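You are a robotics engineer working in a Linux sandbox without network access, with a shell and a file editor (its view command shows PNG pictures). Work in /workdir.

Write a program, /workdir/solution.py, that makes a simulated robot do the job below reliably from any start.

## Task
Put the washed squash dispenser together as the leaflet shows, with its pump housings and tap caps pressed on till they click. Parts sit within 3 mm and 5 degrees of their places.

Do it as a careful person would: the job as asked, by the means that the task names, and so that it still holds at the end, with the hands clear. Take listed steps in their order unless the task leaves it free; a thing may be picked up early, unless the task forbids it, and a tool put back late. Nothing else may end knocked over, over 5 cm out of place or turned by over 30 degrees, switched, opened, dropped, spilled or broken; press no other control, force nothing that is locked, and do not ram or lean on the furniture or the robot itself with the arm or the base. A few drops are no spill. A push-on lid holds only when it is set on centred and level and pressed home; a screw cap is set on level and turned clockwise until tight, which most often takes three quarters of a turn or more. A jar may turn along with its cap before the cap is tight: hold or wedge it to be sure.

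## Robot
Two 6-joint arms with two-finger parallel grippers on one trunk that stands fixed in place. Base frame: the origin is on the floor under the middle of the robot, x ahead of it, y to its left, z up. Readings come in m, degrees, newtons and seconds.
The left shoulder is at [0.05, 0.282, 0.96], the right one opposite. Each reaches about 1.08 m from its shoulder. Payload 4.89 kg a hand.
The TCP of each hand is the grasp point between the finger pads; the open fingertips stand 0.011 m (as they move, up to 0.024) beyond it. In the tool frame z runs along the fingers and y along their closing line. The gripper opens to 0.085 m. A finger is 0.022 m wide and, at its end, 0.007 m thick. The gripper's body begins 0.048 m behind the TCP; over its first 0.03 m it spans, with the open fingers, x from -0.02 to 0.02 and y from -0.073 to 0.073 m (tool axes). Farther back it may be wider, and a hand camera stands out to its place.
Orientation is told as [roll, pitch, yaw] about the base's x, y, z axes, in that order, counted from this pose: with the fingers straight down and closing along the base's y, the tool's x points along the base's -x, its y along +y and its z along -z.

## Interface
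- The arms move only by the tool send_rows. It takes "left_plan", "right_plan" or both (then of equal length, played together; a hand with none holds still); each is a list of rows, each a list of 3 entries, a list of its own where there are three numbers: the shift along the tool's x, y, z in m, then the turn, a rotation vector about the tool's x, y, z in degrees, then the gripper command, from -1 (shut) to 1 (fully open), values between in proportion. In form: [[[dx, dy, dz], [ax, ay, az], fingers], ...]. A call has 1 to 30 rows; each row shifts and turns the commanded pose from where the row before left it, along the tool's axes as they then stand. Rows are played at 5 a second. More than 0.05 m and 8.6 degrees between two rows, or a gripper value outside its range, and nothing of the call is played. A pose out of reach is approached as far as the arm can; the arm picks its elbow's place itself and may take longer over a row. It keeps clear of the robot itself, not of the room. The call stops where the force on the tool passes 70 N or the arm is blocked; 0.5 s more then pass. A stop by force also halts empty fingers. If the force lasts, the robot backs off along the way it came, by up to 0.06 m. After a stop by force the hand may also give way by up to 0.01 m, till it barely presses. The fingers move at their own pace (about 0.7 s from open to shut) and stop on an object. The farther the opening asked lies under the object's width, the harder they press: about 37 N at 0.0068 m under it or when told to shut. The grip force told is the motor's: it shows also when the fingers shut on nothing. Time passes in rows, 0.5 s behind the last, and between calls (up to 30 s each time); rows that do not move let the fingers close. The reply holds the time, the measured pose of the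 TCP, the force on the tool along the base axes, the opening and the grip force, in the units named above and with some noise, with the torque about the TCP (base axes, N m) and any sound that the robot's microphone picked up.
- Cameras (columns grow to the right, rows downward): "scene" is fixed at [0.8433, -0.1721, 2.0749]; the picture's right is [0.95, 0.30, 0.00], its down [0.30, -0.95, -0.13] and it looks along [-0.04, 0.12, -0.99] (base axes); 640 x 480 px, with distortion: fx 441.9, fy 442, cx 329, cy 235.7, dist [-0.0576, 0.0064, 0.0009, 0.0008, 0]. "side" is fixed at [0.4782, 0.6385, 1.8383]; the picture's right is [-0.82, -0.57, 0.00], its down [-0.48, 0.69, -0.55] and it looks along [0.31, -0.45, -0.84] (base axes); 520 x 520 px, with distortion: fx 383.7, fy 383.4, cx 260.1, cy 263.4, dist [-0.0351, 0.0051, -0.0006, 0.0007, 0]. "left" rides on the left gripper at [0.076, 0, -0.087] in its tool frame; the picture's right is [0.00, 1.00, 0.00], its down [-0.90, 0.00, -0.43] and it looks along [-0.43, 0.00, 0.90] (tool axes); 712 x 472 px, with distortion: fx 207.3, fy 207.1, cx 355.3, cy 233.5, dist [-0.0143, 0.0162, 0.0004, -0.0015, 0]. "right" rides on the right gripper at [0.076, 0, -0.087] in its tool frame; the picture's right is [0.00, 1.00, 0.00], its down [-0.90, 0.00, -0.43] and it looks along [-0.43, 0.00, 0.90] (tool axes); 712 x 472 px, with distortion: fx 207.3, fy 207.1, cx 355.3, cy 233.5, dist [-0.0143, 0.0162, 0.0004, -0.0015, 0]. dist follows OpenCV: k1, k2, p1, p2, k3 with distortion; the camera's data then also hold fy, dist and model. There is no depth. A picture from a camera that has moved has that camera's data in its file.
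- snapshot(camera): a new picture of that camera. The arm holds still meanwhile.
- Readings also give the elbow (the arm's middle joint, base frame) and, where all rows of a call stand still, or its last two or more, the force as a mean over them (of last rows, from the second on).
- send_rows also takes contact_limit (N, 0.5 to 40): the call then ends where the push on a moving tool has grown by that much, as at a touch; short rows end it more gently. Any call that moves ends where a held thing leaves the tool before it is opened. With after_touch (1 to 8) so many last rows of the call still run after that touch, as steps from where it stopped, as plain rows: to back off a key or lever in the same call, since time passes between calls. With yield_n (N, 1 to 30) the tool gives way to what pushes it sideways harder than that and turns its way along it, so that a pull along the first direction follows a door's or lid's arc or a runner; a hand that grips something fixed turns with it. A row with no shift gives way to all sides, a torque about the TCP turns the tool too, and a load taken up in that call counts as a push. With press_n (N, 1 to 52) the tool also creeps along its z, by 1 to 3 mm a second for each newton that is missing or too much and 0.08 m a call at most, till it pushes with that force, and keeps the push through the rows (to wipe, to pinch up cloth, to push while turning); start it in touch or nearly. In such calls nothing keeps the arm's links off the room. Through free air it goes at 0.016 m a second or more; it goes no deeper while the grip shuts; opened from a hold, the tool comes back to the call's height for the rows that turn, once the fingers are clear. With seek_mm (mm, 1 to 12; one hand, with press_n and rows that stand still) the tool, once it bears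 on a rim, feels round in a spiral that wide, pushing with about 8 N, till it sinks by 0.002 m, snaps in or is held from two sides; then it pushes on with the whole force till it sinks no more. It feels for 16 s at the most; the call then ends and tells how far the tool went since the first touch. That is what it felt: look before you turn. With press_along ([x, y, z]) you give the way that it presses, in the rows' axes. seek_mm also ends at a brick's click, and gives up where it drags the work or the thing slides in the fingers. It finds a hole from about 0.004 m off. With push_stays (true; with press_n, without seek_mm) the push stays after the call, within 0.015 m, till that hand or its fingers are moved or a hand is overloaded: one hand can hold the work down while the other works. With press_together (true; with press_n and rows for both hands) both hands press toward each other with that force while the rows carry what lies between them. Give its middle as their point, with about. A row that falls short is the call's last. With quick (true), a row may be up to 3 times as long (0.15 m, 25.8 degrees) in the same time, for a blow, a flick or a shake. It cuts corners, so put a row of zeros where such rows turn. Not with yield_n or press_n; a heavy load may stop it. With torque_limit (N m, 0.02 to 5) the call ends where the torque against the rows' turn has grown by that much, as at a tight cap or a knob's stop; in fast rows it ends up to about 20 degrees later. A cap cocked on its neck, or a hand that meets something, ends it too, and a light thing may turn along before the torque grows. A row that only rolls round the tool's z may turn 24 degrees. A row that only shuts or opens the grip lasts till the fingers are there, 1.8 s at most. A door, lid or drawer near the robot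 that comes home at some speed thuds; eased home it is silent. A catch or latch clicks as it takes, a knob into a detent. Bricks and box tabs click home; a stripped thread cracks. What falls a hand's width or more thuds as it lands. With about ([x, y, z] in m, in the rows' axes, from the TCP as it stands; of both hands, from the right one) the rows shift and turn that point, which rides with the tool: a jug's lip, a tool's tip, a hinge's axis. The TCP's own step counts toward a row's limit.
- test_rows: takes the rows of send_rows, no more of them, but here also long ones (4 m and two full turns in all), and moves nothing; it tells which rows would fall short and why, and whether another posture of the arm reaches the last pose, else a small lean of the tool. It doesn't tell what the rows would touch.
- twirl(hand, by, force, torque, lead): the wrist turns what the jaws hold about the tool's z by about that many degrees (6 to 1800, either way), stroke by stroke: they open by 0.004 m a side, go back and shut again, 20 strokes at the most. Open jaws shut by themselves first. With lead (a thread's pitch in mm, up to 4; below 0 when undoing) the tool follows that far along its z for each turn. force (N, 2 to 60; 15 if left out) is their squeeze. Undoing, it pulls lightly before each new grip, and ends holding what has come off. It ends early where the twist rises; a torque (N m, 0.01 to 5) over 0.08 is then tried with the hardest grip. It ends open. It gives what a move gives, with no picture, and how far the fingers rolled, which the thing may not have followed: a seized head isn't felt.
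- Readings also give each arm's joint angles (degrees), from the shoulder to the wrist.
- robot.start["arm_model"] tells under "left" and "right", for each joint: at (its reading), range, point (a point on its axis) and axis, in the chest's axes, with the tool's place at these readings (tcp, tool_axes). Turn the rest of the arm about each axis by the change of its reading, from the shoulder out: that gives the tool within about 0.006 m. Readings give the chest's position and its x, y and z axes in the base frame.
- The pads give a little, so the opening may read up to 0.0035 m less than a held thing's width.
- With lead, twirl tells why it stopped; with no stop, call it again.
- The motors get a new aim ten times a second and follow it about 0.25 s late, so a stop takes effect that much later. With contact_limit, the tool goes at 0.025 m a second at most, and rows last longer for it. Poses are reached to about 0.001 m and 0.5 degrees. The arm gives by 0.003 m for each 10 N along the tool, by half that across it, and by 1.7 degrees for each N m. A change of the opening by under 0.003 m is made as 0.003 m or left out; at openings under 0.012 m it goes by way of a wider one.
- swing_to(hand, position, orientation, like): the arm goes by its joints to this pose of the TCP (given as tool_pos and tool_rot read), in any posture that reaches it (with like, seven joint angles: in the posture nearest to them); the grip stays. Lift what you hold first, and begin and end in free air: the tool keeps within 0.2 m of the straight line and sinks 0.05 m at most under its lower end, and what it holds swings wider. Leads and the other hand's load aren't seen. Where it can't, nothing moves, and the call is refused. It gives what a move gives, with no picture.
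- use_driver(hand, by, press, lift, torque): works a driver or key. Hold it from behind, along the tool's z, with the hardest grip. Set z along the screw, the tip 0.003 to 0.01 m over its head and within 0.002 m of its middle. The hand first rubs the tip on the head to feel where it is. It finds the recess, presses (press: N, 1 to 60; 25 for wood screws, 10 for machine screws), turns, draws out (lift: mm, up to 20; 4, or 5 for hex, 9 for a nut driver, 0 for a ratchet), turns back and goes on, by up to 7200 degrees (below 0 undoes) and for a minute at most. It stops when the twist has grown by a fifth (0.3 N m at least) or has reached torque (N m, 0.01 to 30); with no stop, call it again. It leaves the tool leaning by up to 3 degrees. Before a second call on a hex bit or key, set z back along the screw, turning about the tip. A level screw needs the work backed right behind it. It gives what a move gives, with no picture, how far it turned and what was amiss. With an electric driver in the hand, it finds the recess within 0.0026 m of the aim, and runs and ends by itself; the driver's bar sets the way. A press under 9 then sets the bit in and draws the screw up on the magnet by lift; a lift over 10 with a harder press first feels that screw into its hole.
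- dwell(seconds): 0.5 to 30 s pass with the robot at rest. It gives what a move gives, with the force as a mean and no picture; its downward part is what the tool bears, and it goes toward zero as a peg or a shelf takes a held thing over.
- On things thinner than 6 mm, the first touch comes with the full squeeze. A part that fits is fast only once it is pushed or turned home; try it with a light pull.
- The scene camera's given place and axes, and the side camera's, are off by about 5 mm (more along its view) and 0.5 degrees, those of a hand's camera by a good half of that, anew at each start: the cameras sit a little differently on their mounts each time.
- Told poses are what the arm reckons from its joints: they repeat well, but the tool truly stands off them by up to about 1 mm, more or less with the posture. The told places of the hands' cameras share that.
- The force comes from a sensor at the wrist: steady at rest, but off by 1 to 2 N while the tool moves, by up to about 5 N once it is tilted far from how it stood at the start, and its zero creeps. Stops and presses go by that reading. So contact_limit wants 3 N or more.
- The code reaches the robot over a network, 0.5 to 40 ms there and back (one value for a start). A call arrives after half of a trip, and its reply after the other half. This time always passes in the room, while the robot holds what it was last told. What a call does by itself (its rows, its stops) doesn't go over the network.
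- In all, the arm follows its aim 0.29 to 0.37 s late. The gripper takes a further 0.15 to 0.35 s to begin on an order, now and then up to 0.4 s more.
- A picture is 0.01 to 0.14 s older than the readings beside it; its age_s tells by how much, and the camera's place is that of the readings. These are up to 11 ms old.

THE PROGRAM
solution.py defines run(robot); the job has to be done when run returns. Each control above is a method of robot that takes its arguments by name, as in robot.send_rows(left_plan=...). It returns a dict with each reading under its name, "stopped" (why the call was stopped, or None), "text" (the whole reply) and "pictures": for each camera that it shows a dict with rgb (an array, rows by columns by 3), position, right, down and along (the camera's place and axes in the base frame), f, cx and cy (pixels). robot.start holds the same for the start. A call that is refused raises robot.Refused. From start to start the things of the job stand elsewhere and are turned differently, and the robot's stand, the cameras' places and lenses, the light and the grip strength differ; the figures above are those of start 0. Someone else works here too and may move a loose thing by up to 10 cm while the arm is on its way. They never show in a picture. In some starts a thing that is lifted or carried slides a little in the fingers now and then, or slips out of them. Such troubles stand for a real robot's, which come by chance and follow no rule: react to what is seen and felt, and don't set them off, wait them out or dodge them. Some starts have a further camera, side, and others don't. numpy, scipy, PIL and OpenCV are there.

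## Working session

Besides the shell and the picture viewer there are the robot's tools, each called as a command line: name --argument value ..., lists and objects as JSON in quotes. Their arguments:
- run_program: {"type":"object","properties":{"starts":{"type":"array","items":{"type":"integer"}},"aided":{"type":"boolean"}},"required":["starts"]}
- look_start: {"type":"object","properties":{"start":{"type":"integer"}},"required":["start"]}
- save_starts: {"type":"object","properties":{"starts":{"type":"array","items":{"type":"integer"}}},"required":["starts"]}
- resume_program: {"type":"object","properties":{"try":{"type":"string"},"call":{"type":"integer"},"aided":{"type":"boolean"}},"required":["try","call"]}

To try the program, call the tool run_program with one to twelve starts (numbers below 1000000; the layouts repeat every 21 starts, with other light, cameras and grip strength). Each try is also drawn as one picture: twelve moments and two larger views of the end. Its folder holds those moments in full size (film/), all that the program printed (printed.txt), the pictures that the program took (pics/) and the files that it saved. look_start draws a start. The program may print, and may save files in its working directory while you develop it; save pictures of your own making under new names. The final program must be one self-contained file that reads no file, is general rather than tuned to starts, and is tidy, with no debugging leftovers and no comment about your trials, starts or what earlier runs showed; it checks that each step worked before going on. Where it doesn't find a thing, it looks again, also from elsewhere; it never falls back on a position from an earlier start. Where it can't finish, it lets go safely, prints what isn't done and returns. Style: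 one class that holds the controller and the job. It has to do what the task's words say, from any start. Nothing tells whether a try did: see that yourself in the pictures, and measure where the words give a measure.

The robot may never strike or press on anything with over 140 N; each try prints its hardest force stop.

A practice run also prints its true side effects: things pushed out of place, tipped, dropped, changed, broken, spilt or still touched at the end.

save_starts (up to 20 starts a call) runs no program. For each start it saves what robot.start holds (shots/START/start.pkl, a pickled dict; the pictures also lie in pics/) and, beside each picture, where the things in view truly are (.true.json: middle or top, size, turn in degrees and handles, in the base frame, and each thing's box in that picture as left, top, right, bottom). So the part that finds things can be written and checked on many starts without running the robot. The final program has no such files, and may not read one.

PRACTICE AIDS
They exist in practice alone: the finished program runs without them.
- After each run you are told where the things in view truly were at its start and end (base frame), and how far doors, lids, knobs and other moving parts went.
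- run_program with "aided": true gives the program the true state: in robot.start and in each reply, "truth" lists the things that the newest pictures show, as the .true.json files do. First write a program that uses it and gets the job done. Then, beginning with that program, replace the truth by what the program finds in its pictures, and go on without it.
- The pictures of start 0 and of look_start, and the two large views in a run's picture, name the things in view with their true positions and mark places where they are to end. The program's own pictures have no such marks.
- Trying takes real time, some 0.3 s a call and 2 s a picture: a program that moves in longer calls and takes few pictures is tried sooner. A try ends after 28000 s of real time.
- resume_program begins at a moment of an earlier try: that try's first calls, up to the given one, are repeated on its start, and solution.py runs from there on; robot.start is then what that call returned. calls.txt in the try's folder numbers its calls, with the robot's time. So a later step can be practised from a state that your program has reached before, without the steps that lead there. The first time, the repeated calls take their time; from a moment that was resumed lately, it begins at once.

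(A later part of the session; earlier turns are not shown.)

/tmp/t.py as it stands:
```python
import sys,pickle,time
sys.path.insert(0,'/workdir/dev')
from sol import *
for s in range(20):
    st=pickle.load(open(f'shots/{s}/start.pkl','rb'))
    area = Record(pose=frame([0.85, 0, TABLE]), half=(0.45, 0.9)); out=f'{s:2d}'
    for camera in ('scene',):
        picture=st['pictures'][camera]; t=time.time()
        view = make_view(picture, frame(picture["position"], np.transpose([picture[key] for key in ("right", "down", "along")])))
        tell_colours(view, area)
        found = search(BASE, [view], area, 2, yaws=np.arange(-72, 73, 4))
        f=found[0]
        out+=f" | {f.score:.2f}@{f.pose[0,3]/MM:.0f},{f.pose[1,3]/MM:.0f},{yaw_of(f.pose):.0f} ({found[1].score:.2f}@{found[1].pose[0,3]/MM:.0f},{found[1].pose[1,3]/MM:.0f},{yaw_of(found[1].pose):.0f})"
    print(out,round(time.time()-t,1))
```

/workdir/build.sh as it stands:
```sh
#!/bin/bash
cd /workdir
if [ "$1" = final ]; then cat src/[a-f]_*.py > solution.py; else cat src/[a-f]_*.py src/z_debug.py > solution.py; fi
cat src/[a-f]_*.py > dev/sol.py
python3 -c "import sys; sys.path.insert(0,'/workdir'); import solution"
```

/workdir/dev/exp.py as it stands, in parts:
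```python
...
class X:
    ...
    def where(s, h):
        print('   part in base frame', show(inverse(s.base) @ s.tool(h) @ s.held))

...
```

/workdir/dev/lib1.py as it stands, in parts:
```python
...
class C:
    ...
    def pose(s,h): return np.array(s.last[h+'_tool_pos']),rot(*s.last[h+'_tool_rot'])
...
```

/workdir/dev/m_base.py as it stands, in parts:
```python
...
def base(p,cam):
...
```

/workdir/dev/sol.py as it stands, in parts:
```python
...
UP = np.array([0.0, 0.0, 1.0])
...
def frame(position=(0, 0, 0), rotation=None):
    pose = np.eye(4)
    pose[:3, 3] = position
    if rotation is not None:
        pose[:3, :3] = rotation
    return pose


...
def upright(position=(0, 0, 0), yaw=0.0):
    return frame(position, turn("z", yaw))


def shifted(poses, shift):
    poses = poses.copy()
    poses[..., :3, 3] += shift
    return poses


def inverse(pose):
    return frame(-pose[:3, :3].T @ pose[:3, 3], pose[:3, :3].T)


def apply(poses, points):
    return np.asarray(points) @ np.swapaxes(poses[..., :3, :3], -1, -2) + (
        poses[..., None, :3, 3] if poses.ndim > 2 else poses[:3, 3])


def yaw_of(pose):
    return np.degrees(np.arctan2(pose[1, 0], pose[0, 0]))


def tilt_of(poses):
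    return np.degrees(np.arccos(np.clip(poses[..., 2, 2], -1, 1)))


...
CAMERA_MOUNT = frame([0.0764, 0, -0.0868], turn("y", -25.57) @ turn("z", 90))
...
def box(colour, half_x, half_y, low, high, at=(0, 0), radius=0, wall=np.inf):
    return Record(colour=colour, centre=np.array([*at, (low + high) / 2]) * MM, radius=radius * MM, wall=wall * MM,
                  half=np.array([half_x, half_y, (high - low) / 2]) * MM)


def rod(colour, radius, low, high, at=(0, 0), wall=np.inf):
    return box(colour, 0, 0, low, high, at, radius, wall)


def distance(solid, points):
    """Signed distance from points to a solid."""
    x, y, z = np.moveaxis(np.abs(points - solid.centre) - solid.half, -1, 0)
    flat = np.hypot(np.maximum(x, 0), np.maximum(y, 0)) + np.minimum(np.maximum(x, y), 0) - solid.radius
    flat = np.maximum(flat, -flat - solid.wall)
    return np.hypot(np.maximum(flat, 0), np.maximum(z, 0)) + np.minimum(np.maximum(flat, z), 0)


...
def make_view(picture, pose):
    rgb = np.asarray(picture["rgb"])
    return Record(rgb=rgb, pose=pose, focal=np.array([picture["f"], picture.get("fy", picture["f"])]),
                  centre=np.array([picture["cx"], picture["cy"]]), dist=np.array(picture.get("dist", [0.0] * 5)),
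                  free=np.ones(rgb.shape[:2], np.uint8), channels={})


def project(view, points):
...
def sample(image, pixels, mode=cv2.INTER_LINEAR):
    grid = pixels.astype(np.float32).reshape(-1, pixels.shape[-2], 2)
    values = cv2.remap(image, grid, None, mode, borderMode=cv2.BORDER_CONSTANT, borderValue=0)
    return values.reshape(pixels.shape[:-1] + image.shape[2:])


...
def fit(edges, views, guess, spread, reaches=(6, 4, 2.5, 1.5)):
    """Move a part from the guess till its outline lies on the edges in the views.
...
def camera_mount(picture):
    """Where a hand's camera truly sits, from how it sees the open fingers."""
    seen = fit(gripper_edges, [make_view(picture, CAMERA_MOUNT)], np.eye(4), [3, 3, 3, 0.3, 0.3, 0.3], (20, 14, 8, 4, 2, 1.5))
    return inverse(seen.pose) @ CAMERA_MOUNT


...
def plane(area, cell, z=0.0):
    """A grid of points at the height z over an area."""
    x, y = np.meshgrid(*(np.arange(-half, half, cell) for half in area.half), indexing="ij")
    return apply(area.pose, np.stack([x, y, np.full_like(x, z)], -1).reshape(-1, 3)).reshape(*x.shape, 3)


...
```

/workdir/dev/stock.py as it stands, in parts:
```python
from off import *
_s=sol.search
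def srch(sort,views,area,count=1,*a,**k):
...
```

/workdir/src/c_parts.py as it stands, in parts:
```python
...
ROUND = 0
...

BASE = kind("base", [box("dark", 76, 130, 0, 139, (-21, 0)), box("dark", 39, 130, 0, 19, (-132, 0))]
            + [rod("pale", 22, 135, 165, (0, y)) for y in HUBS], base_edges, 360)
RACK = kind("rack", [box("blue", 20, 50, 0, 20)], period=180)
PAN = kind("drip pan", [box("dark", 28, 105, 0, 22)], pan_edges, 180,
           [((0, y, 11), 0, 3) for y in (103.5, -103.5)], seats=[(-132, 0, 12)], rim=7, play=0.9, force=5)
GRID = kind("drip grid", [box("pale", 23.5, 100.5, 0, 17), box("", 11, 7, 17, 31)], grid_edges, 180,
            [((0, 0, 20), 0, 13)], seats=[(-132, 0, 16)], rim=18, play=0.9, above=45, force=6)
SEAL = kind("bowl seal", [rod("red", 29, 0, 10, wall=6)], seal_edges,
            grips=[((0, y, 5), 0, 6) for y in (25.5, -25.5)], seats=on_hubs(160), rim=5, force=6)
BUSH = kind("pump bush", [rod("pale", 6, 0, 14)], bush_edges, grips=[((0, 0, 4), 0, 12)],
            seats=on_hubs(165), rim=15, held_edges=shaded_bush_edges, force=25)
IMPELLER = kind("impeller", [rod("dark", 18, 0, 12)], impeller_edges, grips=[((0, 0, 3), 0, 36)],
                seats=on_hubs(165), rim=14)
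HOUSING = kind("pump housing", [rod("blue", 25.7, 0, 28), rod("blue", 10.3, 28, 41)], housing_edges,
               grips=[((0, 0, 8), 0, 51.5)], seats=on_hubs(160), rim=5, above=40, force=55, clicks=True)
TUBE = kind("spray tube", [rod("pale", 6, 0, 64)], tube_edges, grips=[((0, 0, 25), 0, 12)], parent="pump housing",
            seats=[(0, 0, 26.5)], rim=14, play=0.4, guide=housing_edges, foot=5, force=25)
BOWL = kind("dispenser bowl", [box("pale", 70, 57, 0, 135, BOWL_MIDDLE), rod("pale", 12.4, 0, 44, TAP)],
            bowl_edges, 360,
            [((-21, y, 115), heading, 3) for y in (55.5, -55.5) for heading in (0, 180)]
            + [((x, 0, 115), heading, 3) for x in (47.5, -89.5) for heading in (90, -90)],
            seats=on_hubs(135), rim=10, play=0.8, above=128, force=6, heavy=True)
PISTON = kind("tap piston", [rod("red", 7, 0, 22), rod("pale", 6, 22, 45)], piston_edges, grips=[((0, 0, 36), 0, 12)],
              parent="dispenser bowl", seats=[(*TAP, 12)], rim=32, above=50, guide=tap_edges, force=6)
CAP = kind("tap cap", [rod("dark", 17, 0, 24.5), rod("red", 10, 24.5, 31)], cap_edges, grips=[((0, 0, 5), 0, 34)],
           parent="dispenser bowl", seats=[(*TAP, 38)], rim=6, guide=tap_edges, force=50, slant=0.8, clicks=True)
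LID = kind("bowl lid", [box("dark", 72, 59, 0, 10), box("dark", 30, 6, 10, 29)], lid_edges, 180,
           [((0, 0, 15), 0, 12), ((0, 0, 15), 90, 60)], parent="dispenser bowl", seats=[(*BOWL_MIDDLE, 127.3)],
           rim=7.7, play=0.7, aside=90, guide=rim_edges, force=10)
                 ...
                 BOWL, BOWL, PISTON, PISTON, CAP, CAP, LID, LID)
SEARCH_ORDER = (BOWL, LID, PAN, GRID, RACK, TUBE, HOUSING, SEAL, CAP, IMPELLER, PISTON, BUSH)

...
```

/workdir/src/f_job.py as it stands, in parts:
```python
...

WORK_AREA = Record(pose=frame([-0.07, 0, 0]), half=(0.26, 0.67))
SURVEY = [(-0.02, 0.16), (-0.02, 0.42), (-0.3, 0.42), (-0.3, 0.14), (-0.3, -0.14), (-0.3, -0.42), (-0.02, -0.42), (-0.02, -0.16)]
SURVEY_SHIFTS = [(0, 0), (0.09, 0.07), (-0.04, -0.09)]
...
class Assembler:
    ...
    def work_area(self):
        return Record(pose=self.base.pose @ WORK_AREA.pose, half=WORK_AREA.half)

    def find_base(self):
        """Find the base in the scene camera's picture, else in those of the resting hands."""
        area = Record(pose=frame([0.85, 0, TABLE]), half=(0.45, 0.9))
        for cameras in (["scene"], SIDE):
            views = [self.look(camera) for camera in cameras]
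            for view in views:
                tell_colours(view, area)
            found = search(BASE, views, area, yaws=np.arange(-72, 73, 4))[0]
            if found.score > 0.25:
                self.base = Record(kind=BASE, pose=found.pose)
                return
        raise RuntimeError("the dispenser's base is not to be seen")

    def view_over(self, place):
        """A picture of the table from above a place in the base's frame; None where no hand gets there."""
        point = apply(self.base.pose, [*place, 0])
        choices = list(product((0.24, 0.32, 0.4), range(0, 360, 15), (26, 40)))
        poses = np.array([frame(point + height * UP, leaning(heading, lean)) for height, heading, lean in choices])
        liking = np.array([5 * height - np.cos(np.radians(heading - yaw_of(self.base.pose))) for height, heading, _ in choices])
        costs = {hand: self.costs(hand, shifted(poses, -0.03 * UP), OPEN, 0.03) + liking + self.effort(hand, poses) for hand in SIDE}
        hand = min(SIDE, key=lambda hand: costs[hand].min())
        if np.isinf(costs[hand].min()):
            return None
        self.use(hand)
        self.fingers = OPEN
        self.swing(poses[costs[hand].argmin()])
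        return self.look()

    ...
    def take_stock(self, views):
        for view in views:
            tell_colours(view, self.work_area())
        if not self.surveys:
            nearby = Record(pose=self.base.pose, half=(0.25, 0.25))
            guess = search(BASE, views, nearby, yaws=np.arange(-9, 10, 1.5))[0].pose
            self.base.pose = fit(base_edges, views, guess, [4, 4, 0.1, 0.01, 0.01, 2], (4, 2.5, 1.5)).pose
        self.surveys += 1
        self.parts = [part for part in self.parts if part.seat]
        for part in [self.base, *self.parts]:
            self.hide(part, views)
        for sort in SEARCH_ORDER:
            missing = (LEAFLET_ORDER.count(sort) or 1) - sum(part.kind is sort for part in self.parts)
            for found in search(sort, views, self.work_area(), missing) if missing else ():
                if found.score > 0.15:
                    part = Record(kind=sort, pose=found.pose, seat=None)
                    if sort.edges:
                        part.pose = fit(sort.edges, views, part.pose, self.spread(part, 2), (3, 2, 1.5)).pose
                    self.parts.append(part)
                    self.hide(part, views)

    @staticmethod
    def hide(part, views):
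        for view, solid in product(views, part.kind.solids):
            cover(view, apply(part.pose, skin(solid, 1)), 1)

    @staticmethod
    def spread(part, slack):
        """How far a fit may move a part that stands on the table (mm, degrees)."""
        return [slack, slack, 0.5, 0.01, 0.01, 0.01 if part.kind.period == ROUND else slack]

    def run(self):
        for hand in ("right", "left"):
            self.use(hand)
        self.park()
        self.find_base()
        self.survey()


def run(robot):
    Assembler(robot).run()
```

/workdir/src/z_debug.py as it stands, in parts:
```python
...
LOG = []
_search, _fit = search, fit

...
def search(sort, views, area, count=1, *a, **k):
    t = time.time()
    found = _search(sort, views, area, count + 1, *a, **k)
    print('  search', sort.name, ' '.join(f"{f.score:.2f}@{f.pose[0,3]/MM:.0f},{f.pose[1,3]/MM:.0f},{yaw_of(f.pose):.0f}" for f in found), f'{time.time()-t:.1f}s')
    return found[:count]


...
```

View /tmp/m.png

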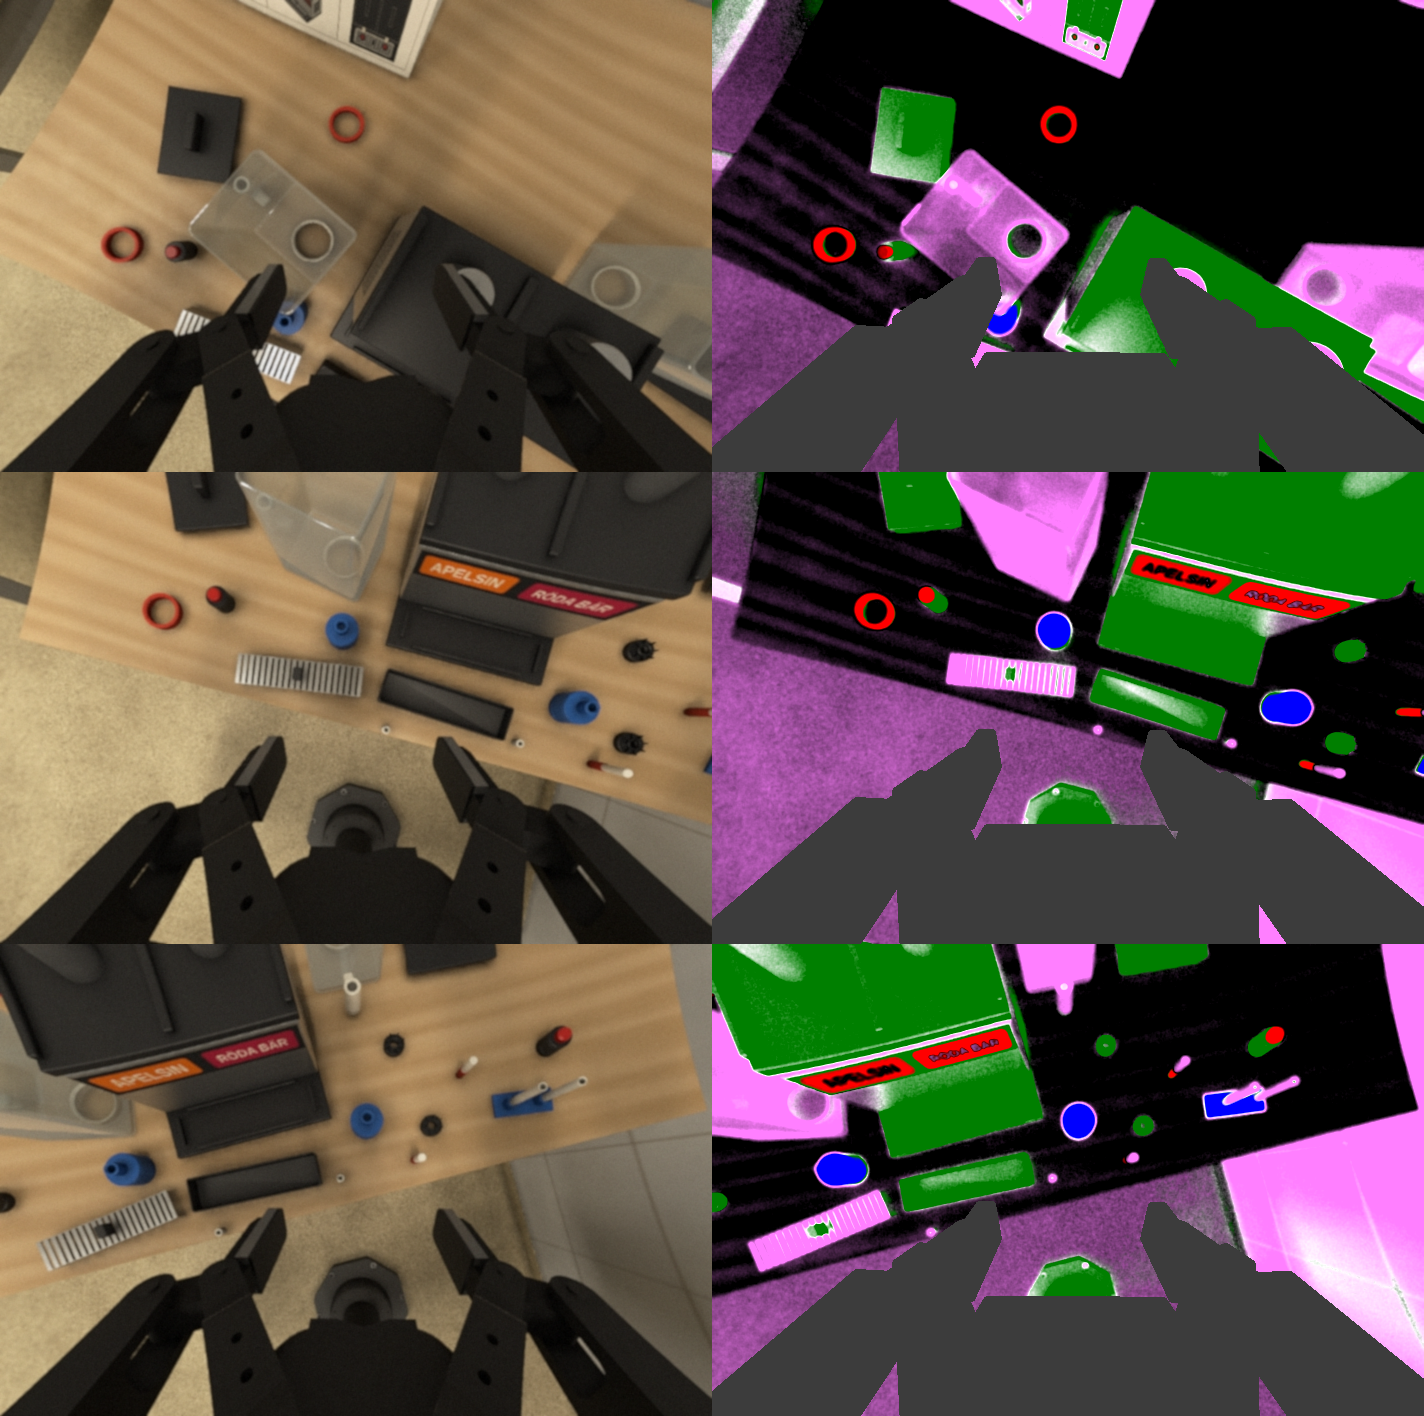

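```bash
cd /workdir; cat > src/e_finder.py <<'E'


def camera_mount(picture):
    """Where a hand's camera truly sits, from how it sees the open fingers."""
    seen = fit(gripper_edges, [make_view(picture, CAMERA_MOUNT)], np.eye(4), [3, 3, 3, 0.3, 0.3, 0.3], (20, 14, 8, 4, 2, 1.5))
    return inverse(seen.pose) @ CAMERA_MOUNT


# ---------------------------------------------------------------- finding parts on the table

COLOURS = ("red", "blue", "dark", "pale")


def plane(area, cell, z=0.0):
    """A grid of points at the height z over an area."""
    x, y = np.meshgrid(*(np.arange(-half, half, cell) for half in area.half), indexing="ij")
    return apply(area.pose, np.stack([x, y, np.full_like(x, z)], -1).reshape(-1, 3)).reshape(*x.shape, 3)


def tell_colours(view, table):
    """Note for each pixel how far it is red, blue, dark or pale beside the wood of the table."""
    levels = np.log(cv2.GaussianBlur(view.rgb.astype(np.float32), (0, 0), 0.6) + 12)
    pixels = project(view, plane(table, 0.01))
    wood = sample(levels, pixels)[sample(view.free, pixels, cv2.INTER_NEAREST) > 0]
    wood = wood if len(wood) > 20 else levels.reshape(-1, 3)
    warmth = wood[:, 0] - wood[:, 2]
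    r, g, b = np.moveaxis(levels - np.median(wood[warmth >= np.median(warmth)], 0), -1, 0)
    red = np.clip((r - g - 0.1) / 0.35, 0, 1)
    blue = np.clip((b - r - 0.55) / 0.4, 0, 1)
    grey = np.clip((b - r - 0.1) / 0.17, 0, 1) * (1 - blue)
    dim, black = (np.clip((-(r + g + b) / 3 - start) / 0.35, 0, 1) for start in (0.15, 0.5))
    dark = np.maximum(dim * grey, black * (1 - red) * (1 - blue))
    view.colours = np.stack([red, blue, dark, grey * (1 - black)], -1).astype(np.float32)


def colours_at(views, points):
    """For a grid of points: how far the views agree on each colour, and how far one of them rules it out."""
    total, weights, absent = 0, 1e-6, 0
    for view in views:
        pixels = project(view, points)
        seen, colours = sample(view.free, pixels, cv2.INTER_NEAREST)[..., None], sample(view.colours, pixels)
        weight = seen / ((points - view.pose[:3, 3]) ** 2).sum(-1, keepdims=True)
        total, weights = total + weight * colours, weights + weight
        absent = np.maximum(absent, seen * (1 - colours))
    return Record(present=np.float32(total / weights), absent=np.float32(np.where(weights > 1e-3, absent, 0.6)))


def search(sort, views, area, count=1, rest=None, yaws=None):
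    """The likeliest poses in the area, with their scores: there each of the part's solids is filled
    with its colour, and that colour ends round it. rest: how the part lies on the table."""
    rest = frame(sort.foot * UP) if rest is None else rest
    corners = apply(rest, sort.skin)
    size = np.hypot(corners[:, 0], corners[:, 1]).max()
    cell = 0.002 if size < 0.04 else 0.004
    if yaws is None:
        period = sort.period if tilt_of(rest) % 180 < 1 else 360
        yaws = np.arange(0, max(period, 1), np.degrees(2.5 * cell / size))
    heights = corners[:, 2].min() + np.ptp(corners[:, 2]) * np.array([0.1, 0.45, 0.9])
    layers = [colours_at(views, plane(area, cell, z)) for z in heights]
    around = Record(pose=np.eye(4), half=[(np.ceil(size / cell) + 5) * cell + 1e-6] * 2)
    near = np.stack([plane(around, cell, z) for z in heights])

    def share(images, masks):
        return sum(cv2.filter2D(image, -1, mask / masks.sum(), borderType=cv2.BORDER_REPLICATE)
                   for image, mask in zip(images, masks) if mask.any())

    def match(solid, points):
        colour, depth = COLOURS.index(solid.colour), distance(solid, points) / cell
        inside = np.clip(0.5 - depth, 0, 1)
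        round_it = (np.abs(depth - 2.8) < 1.3) * (inside.max((1, 2), keepdims=True) > 0.5)
        return (share([layer.present[..., colour] for layer in layers], inside)
                * share([layer.absent[..., colour] for layer in layers], 1.0 * round_it) ** 2)

    scores = [np.min([match(solid, apply(inverse(upright(yaw=yaw) @ rest), near)) for solid in sort.solids if solid.colour], 0)
              for yaw in yaws]
    best, which, places = np.max(scores, 0), np.argmax(scores, 0), plane(area, cell)
    found = []
    for _ in range(count):
        at = np.unravel_index(best.argmax(), best.shape)
        found.append(Record(score=best[at], pose=upright(places[at], yaw_of(area.pose) + yaws[which[at]]) @ rest))
        best[np.linalg.norm(places - places[at], axis=-1) < max(1.2 * size, 0.02)] = -1
    return found
E
python3 - <<'E'
s=open('src/c_parts.py').read()
s=s.replace('rod("blue", 10.3, 28, 41)','rod("", 10.3, 28, 41)').replace('box("dark", 30, 6, 10, 29)','box("", 30, 6, 10, 29)')
s=s.replace('[box("dark", 76, 130, 0, 139, (-21, 0)), box("dark", 39, 130, 0, 19, (-132, 0))]','[box("", 76, 130, 0, 139, (-21, 0)), box("dark", 113, 130, 0, 19, (-58, 0))]')
s=s.replace('SEARCH_ORDER = (BOWL, LID, PAN, GRID, RACK, TUBE, HOUSING, SEAL, CAP, IMPELLER, PISTON, BUSH)','SEARCH_ORDER = (BOWL, LID, PAN, GRID, HOUSING, TUBE, RACK, SEAL, CAP, IMPELLER, PISTON, BUSH)')
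open('src/c_parts.py','w').write(s)
s=open('src/f_job.py').read()
s=s.replace('''            nearby = Record(pose=self.base.pose, half=(0.25, 0.25))
            guess = search(BASE, views, nearby, yaws=np.arange(-9, 10, 1.5))[0].pose
            self.base.pose = fit(base_edges, views, guess, [4, 4, 0.1, 0.01, 0.01, 2], (4, 2.5, 1.5)).pose
''','''            guesses = [shifted(self.base.pose, [x, y, 0]) for x, y in product((-0.012, 0.012), repeat=2)]
            fits = [fit(base_edges, views, guess, [20, 20, 0.1, 0.01, 0.01, 4], (14, 9, 6, 4, 2.5, 1.5)) for guess in guesses]
            self.base.pose = max(fits, key=lambda found: found.score).pose
''')
s=s.replace("WORK_AREA = Record(pose=frame([-0.07, 0, 0]), half=(0.26, 0.67))","WORK_AREA = Record(pose=frame([-0.06, 0, 0]), half=(0.255, 0.67))")
s=s.replace("SURVEY = [(-0.02, 0.16), (-0.02, 0.42), (-0.3, 0.42), (-0.3, 0.14), (-0.3, -0.14), (-0.3, -0.42), (-0.02, -0.42), (-0.02, -0.16)]",
"SURVEY = [(-0.26, 0.44), (-0.02, 0.4), (-0.1, 0.1), (-0.26, 0.16), (-0.26, -0.16), (-0.1, -0.1), (-0.02, -0.4), (-0.26, -0.44)]")
s=s.replace("product((0.24, 0.32, 0.4), range","product((0.28, 0.35, 0.42), range")
open('src/f_job.py','w').write(s)
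E
./build.sh; python3 /tmp/t.py | awk '{print $1,$3,$4}' | paste - - ; cd dev; python3 stock.py 016
```

```text
0 0.50@964,0,0 (0.26@460,-92,-4)	1 0.36@900,12,0 (0.24@412,448,-32)
2 0.45@900,108,-4 (0.30@632,-380,16)	3 0.40@900,0,-4 (0.26@464,-464,4)
4 0.34@896,-12,0 (0.29@428,-272,4)	5 0.45@904,-36,0 (0.23@688,-624,24)
6 0.46@888,-4,0 (0.26@740,728,40)	7 0.47@900,0,0 (0.30@752,540,-48)
8 0.40@908,52,4 (0.27@532,-348,4)	9 0.46@896,0,0 (0.30@552,432,-32)
10 0.45@888,0,-4 (0.26@540,-452,-4)	11 0.41@896,8,0 (0.27@580,-380,24)
12 0.46@900,-4,-4 (0.26@584,212,-20)	13 0.41@892,48,0 (0.28@672,728,0)
14 0.45@748,-512,-44 (0.22@572,-708,44)	15 0.43@888,0,0 (0.25@672,-548,28)
16 0.43@916,-52,4 (0.33@536,-512,32)	17 0.43@896,-4,-4 (0.25@532,-400,-4)
18 0.38@888,-48,0 (0.26@636,-620,72)	19 0.41@892,56,-4 (0.26@600,-384,64)
016_start1 [900.8  -0.8 739.9] [ 0.  -0.  -0.1] 21 
    bowl 0.62/0.42(0.33) lid 0.98/0.98(0.41) pan 0.97(0.35) grid 0.93(0.35) housing 0.97/0.96(0.54) tube 0.72/0.69(0.58) rack 0.68(0.18) seal 0.92/0.91(0.16) cap 0.58/0.49(0.06) impeller 0.90/0.87(0.20) piston 0.29/0.28(0.08) bush 0.87/0.85(0.34) 
    ERR dispenser bowl 7mm -1deg dispenser bowl 49mm -68deg
016_start14 [ 743.1 -530.6  739.8] [ -0.   -0.  -45.1] 21 
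    bowl 0.63/0.51(0.36) lid 0.98/0.94(0.43) pan 0.97(0.36) grid 0.81(0.36) housing 0.96/0.90(0.57) tube 0.79/0.76(0.68) rack 0.67(0.17) seal 0.93/0.91(0.18) cap 0.65/0.64(0.11) impeller 0.95/0.93(0.22) piston 0.46/0.19(0.10) bush 0.87/0.82(0.39) 
016_start5 [900.9 -50.7 739.9] [-0.  -0.  -0.1] 21 
    bowl 0.65/0.63(0.34) lid 0.99/0.98(0.42) pan 0.93(0.33) grid 0.90(0.34) housing 0.96/0.93(0.55) tube 0.76/0.74(0.41) rack 0.68(0.18) seal 0.94/0.93(0.16) cap 0.61/0.53(0.06) impeller 0.94/0.90(0.21) piston 0.47/0.35(0.14) bush 0.78/0.74(0.39) 
016_start6 [901.   -0.9 740. ] [-0.  -0.   0.1] 21 
    bowl 0.67/0.56(0.32) lid 0.98/0.98(0.42) pan 0.94(0.38) grid 0.92(0.33) housing 0.96/0.95(0.59) tube 0.77/0.74(0.66) rack 0.68(0.18) seal 0.91/0.91(0.17) cap 0.68/0.57(0.08) impeller 0.91/0.87(0.20) piston 0.34/0.21(0.08) bush 0.89/0.83(0.52) 
    ERR impeller 3mm 0deg tap piston 3mm 0deg
```

```bash
cd /workdir; python3 - <<'E'
s=open('src/e_finder.py').read()
i=s.index('def search(')
s=s[:i]+'''def candidates(sort, views, area, count, rest):
    """Likely poses in the area, with their scores: there each of the part's solids is filled with
    its colour, and that colour ends round it. rest: how the part lies on the table."""
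    corners = apply(rest, sort.skin)
    size = np.hypot(corners[:, 0], corners[:, 1]).max()
    cell = 0.002 if size < 0.04 else 0.004
    period = sort.period if tilt_of(rest) % 180 < 1 else 360
    yaws = np.arange(0, max(period, 1), np.degrees(2.5 * cell / size))
    heights = corners[:, 2].min() + np.ptp(corners[:, 2]) * np.array([0.1, 0.45, 0.9])
    layers = [colours_at(views, plane(area, cell, z)) for z in heights]
    around = Record(pose=np.eye(4), half=[(np.ceil(size / cell) + 5) * cell + 1e-6] * 2)
    near = np.stack([plane(around, cell, z) for z in heights])

    def share(images, masks):
        return sum(cv2.filter2D(image, -1, mask / masks.sum(), borderType=cv2.BORDER_REPLICATE)
                   for image, mask in zip(images, masks) if mask.any())

    def match(solid, points):
        colour, depth = COLOURS.index(solid.colour), distance(solid, points) / cell
        inside = np.clip(0.5 - depth, 0, 1)
        round_it = (np.abs(depth - 2.8) < 1.3) * (inside.max((1, 2), keepdims=True) > 0.5)
        return (share([layer.present[..., colour] for layer in layers], inside)
                * share([layer.absent[..., colour] for layer in layers], 1.0 * round_it) ** 2)

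    places = plane(area, cell)
    for sector in np.array_split(yaws, max(1, period // 60)):
        scores = [np.min([match(solid, apply(inverse(upright(yaw=yaw) @ rest), near))
                          for solid in sort.solids if solid.colour], 0) for yaw in sector]
        best, which = np.max(scores, 0), np.argmax(scores, 0)
        for _ in range(count):
            at = np.unravel_index(best.argmax(), best.shape)
            yield Record(score=best[at], pose=upright(places[at], yaw_of(area.pose) + sector[which[at]]) @ rest)
            best[np.linalg.norm(places - places[at], axis=-1) < max(size, 0.015)] = -1


def on_table(sort, slack):
    """How far a fit may move a part that stands on the table (mm, degrees)."""
    return [slack, slack, 0.5, 0.01, 0.01, 0.01 if sort.period == ROUND else slack]


def find(sort, views, area, count=1):
    """The best poses of a sort of part in the area, by its colours and its outline together."""
    found = sorted(candidates(sort, views, area, count + 2, frame(sort.foot * UP)), key=lambda each: -each.score)[:count + 6]
    for each in found if sort.edges else ():
        outline = fit(sort.edges, views, each.pose, on_table(sort, 4), (5, 3, 2, 1.5))
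        each.pose, each.score = outline.pose, each.score * outline.score
    chosen = []
    for each in sorted(found, key=lambda each: -each.score):
        if not any(overlap(sort, each.pose, other.pose) for other in chosen):
            chosen.append(each)
    return chosen[:count]


def overlap(sort, first, second):
    middle, body = apply(inverse(second) @ first, sort.solids[0].centre), sort.solids[0]
    return np.hypot(*(middle - body.centre)[:2]) < 1.9 * (body.half[:2].min() + body.radius)
'''
open('src/e_finder.py','w').write(s)
s=open('src/f_job.py').read()
s=s.replace('''            found = search(BASE, views, area, yaws=np.arange(-72, 73, 4))[0]
            if found.score > 0.25:''','''            found = find(BASE, views, area)[0]
            if found.score > 0.12:''')
i=s.index('            for found in search(sort'); j=s.index('    @staticmethod\n    def hide')
s=s[:i]+'''            for found in find(sort, views, self.work_area(), missing) if missing else ():
                if found.score > 0.06:
                    self.parts.append(Record(kind=sort, pose=found.pose, seat=None))
                    self.hide(self.parts[-1], views)

'''+s[j:]
i=s.index('    @staticmethod\n    def spread'); j=s.index('    def run(self)')
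s=s[:i]+s[j:]
open('src/f_job.py','w').write(s)
s=open('src/z_debug.py').read()
s=s.replace('_search, _fit = search, fit','_find, _fit = find, fit').replace('def search(sort','def find(sort').replace('found = _search(','found = _find(')
open('src/z_debug.py','w').write(s)
s=open('dev/stock.py').read()
s=s.replace('sol.search','sol.find')
open('dev/stock.py','w').write(s)
s=open('/tmp/t.py').read()
s=s.replace("search(BASE, [view], area, 2, yaws=np.arange(-72, 73, 4))","find(BASE, [view], area, 2)")
open('/tmp/t.py','w').write(s)
E
./build.sh; python3 /tmp/t.py | awk '{print $1,$3,$4,$5}' | paste - - ; cd dev; time python3 stock.py 016
```

```text
0 0.50@954,-0,0 (0.09@720,-21,-178) 4.5	1 0.36@898,9,0 (0.11@429,412,-84) 4.6
2 0.45@905,111,-0 (0.06@642,168,173) 4.3	3 0.41@905,3,-0 (0.10@640,10,175) 4.4
4 0.33@899,-1,-0 (0.12@455,-265,24) 4.1	5 0.47@905,-41,0 (0.06@683,-614,28) 4.0
6 0.46@892,-0,-0 (0.09@640,46,-178) 4.1	7 0.44@907,2,-0 (0.08@637,-5,-179) 4.0
8 0.39@905,54,-0 (0.10@705,51,-175) 3.9	9 0.46@898,6,-0 (0.09@638,26,171) 4.0
10 0.40@889,2,-0 (0.08@645,23,171) 4.1	11 0.43@902,5,0 (0.07@512,-366,144) 4.2
12 0.46@903,0,0 (0.07@644,37,178) 4.2	13 0.41@892,55,0 (0.09@665,26,-180) 4.1
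14 0.47@748,-516,-45 (0.06@565,-315,125) 4.1	15 0.44@893,-5,0 (0.06@636,-434,12) 4.1
16 0.45@917,-57,1 (0.09@659,-40,177) 3.9	17 0.44@900,-1,0 (0.10@645,10,-178) 4.0
18 0.38@897,-48,-0 (0.08@619,-641,93) 4.1	19 0.42@897,56,-0 (0.10@659,92,174) 4.2
016_start1 [900.8  -0.8 739.9] [ 0.  -0.  -0.1] 20 
    bowl 0.53/0.03(0.03) lid 0.90/0.88(0.13) pan 0.82(0.14) grid 0.75(0.17) housing 0.66/0.65(0.11) tube 0.52/0.51(0.09) rack 0.68(0.26) seal 0.80/0.74(0.01) cap 0.55/0.48(0.48) impeller 0.88/0.85(0.85) piston 0.22/0.21(0.02) bush 0.77/0.76(0.03) 
    ERR dispenser bowl 504mm -178deg
016_start14 [ 743.1 -530.6  739.8] [ -0.   -0.  -45.1] 21 
    bowl 0.55/0.44(0.44) lid 0.94/0.90(0.07) pan 0.83(0.17) grid 0.69(0.17) housing 0.64/0.59(0.17) tube 0.64/0.61(0.18) rack 0.68(0.25) seal 0.92/0.88(0.02) cap 0.63/0.63(0.63) impeller 0.91/0.87(0.87) piston 0.40/0.17(0.02) bush 0.79/0.75(0.19) 
016_start5 [900.9 -50.7 739.9] [-0.  -0.  -0.1] 21 
    bowl 0.59/0.57(0.57) lid 0.96/0.91(0.10) pan 0.78(0.13) grid 0.73(0.22) housing 0.66/0.62(0.15) tube 0.73/0.67(0.10) rack 0.68(0.26) seal 0.89/0.80(0.80) cap 0.58/0.53(0.53) impeller 0.93/0.88(0.88) piston 0.40/0.29(0.04) bush 0.78/0.74(0.10) 
016_start6 [901.   -0.9 740. ] [-0.  -0.   0.1] 21 
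    bowl 0.45/0.42(0.42) lid 0.88/0.76(0.15) pan 0.60(0.12) grid 0.70(0.23) housing 0.65/0.56(0.12) tube 0.59/0.53(0.14) rack 0.68(0.26) seal 0.71/0.62(0.62) cap 0.55/0.54(0.54) impeller 0.72/0.65(0.65) piston 0.24/0.14(0.01) bush 0.85/0.56(0.13) 
    ERR impeller 4mm 0deg
real	0m39.850s
user	0m50.101s
sys	0m1.415s
```

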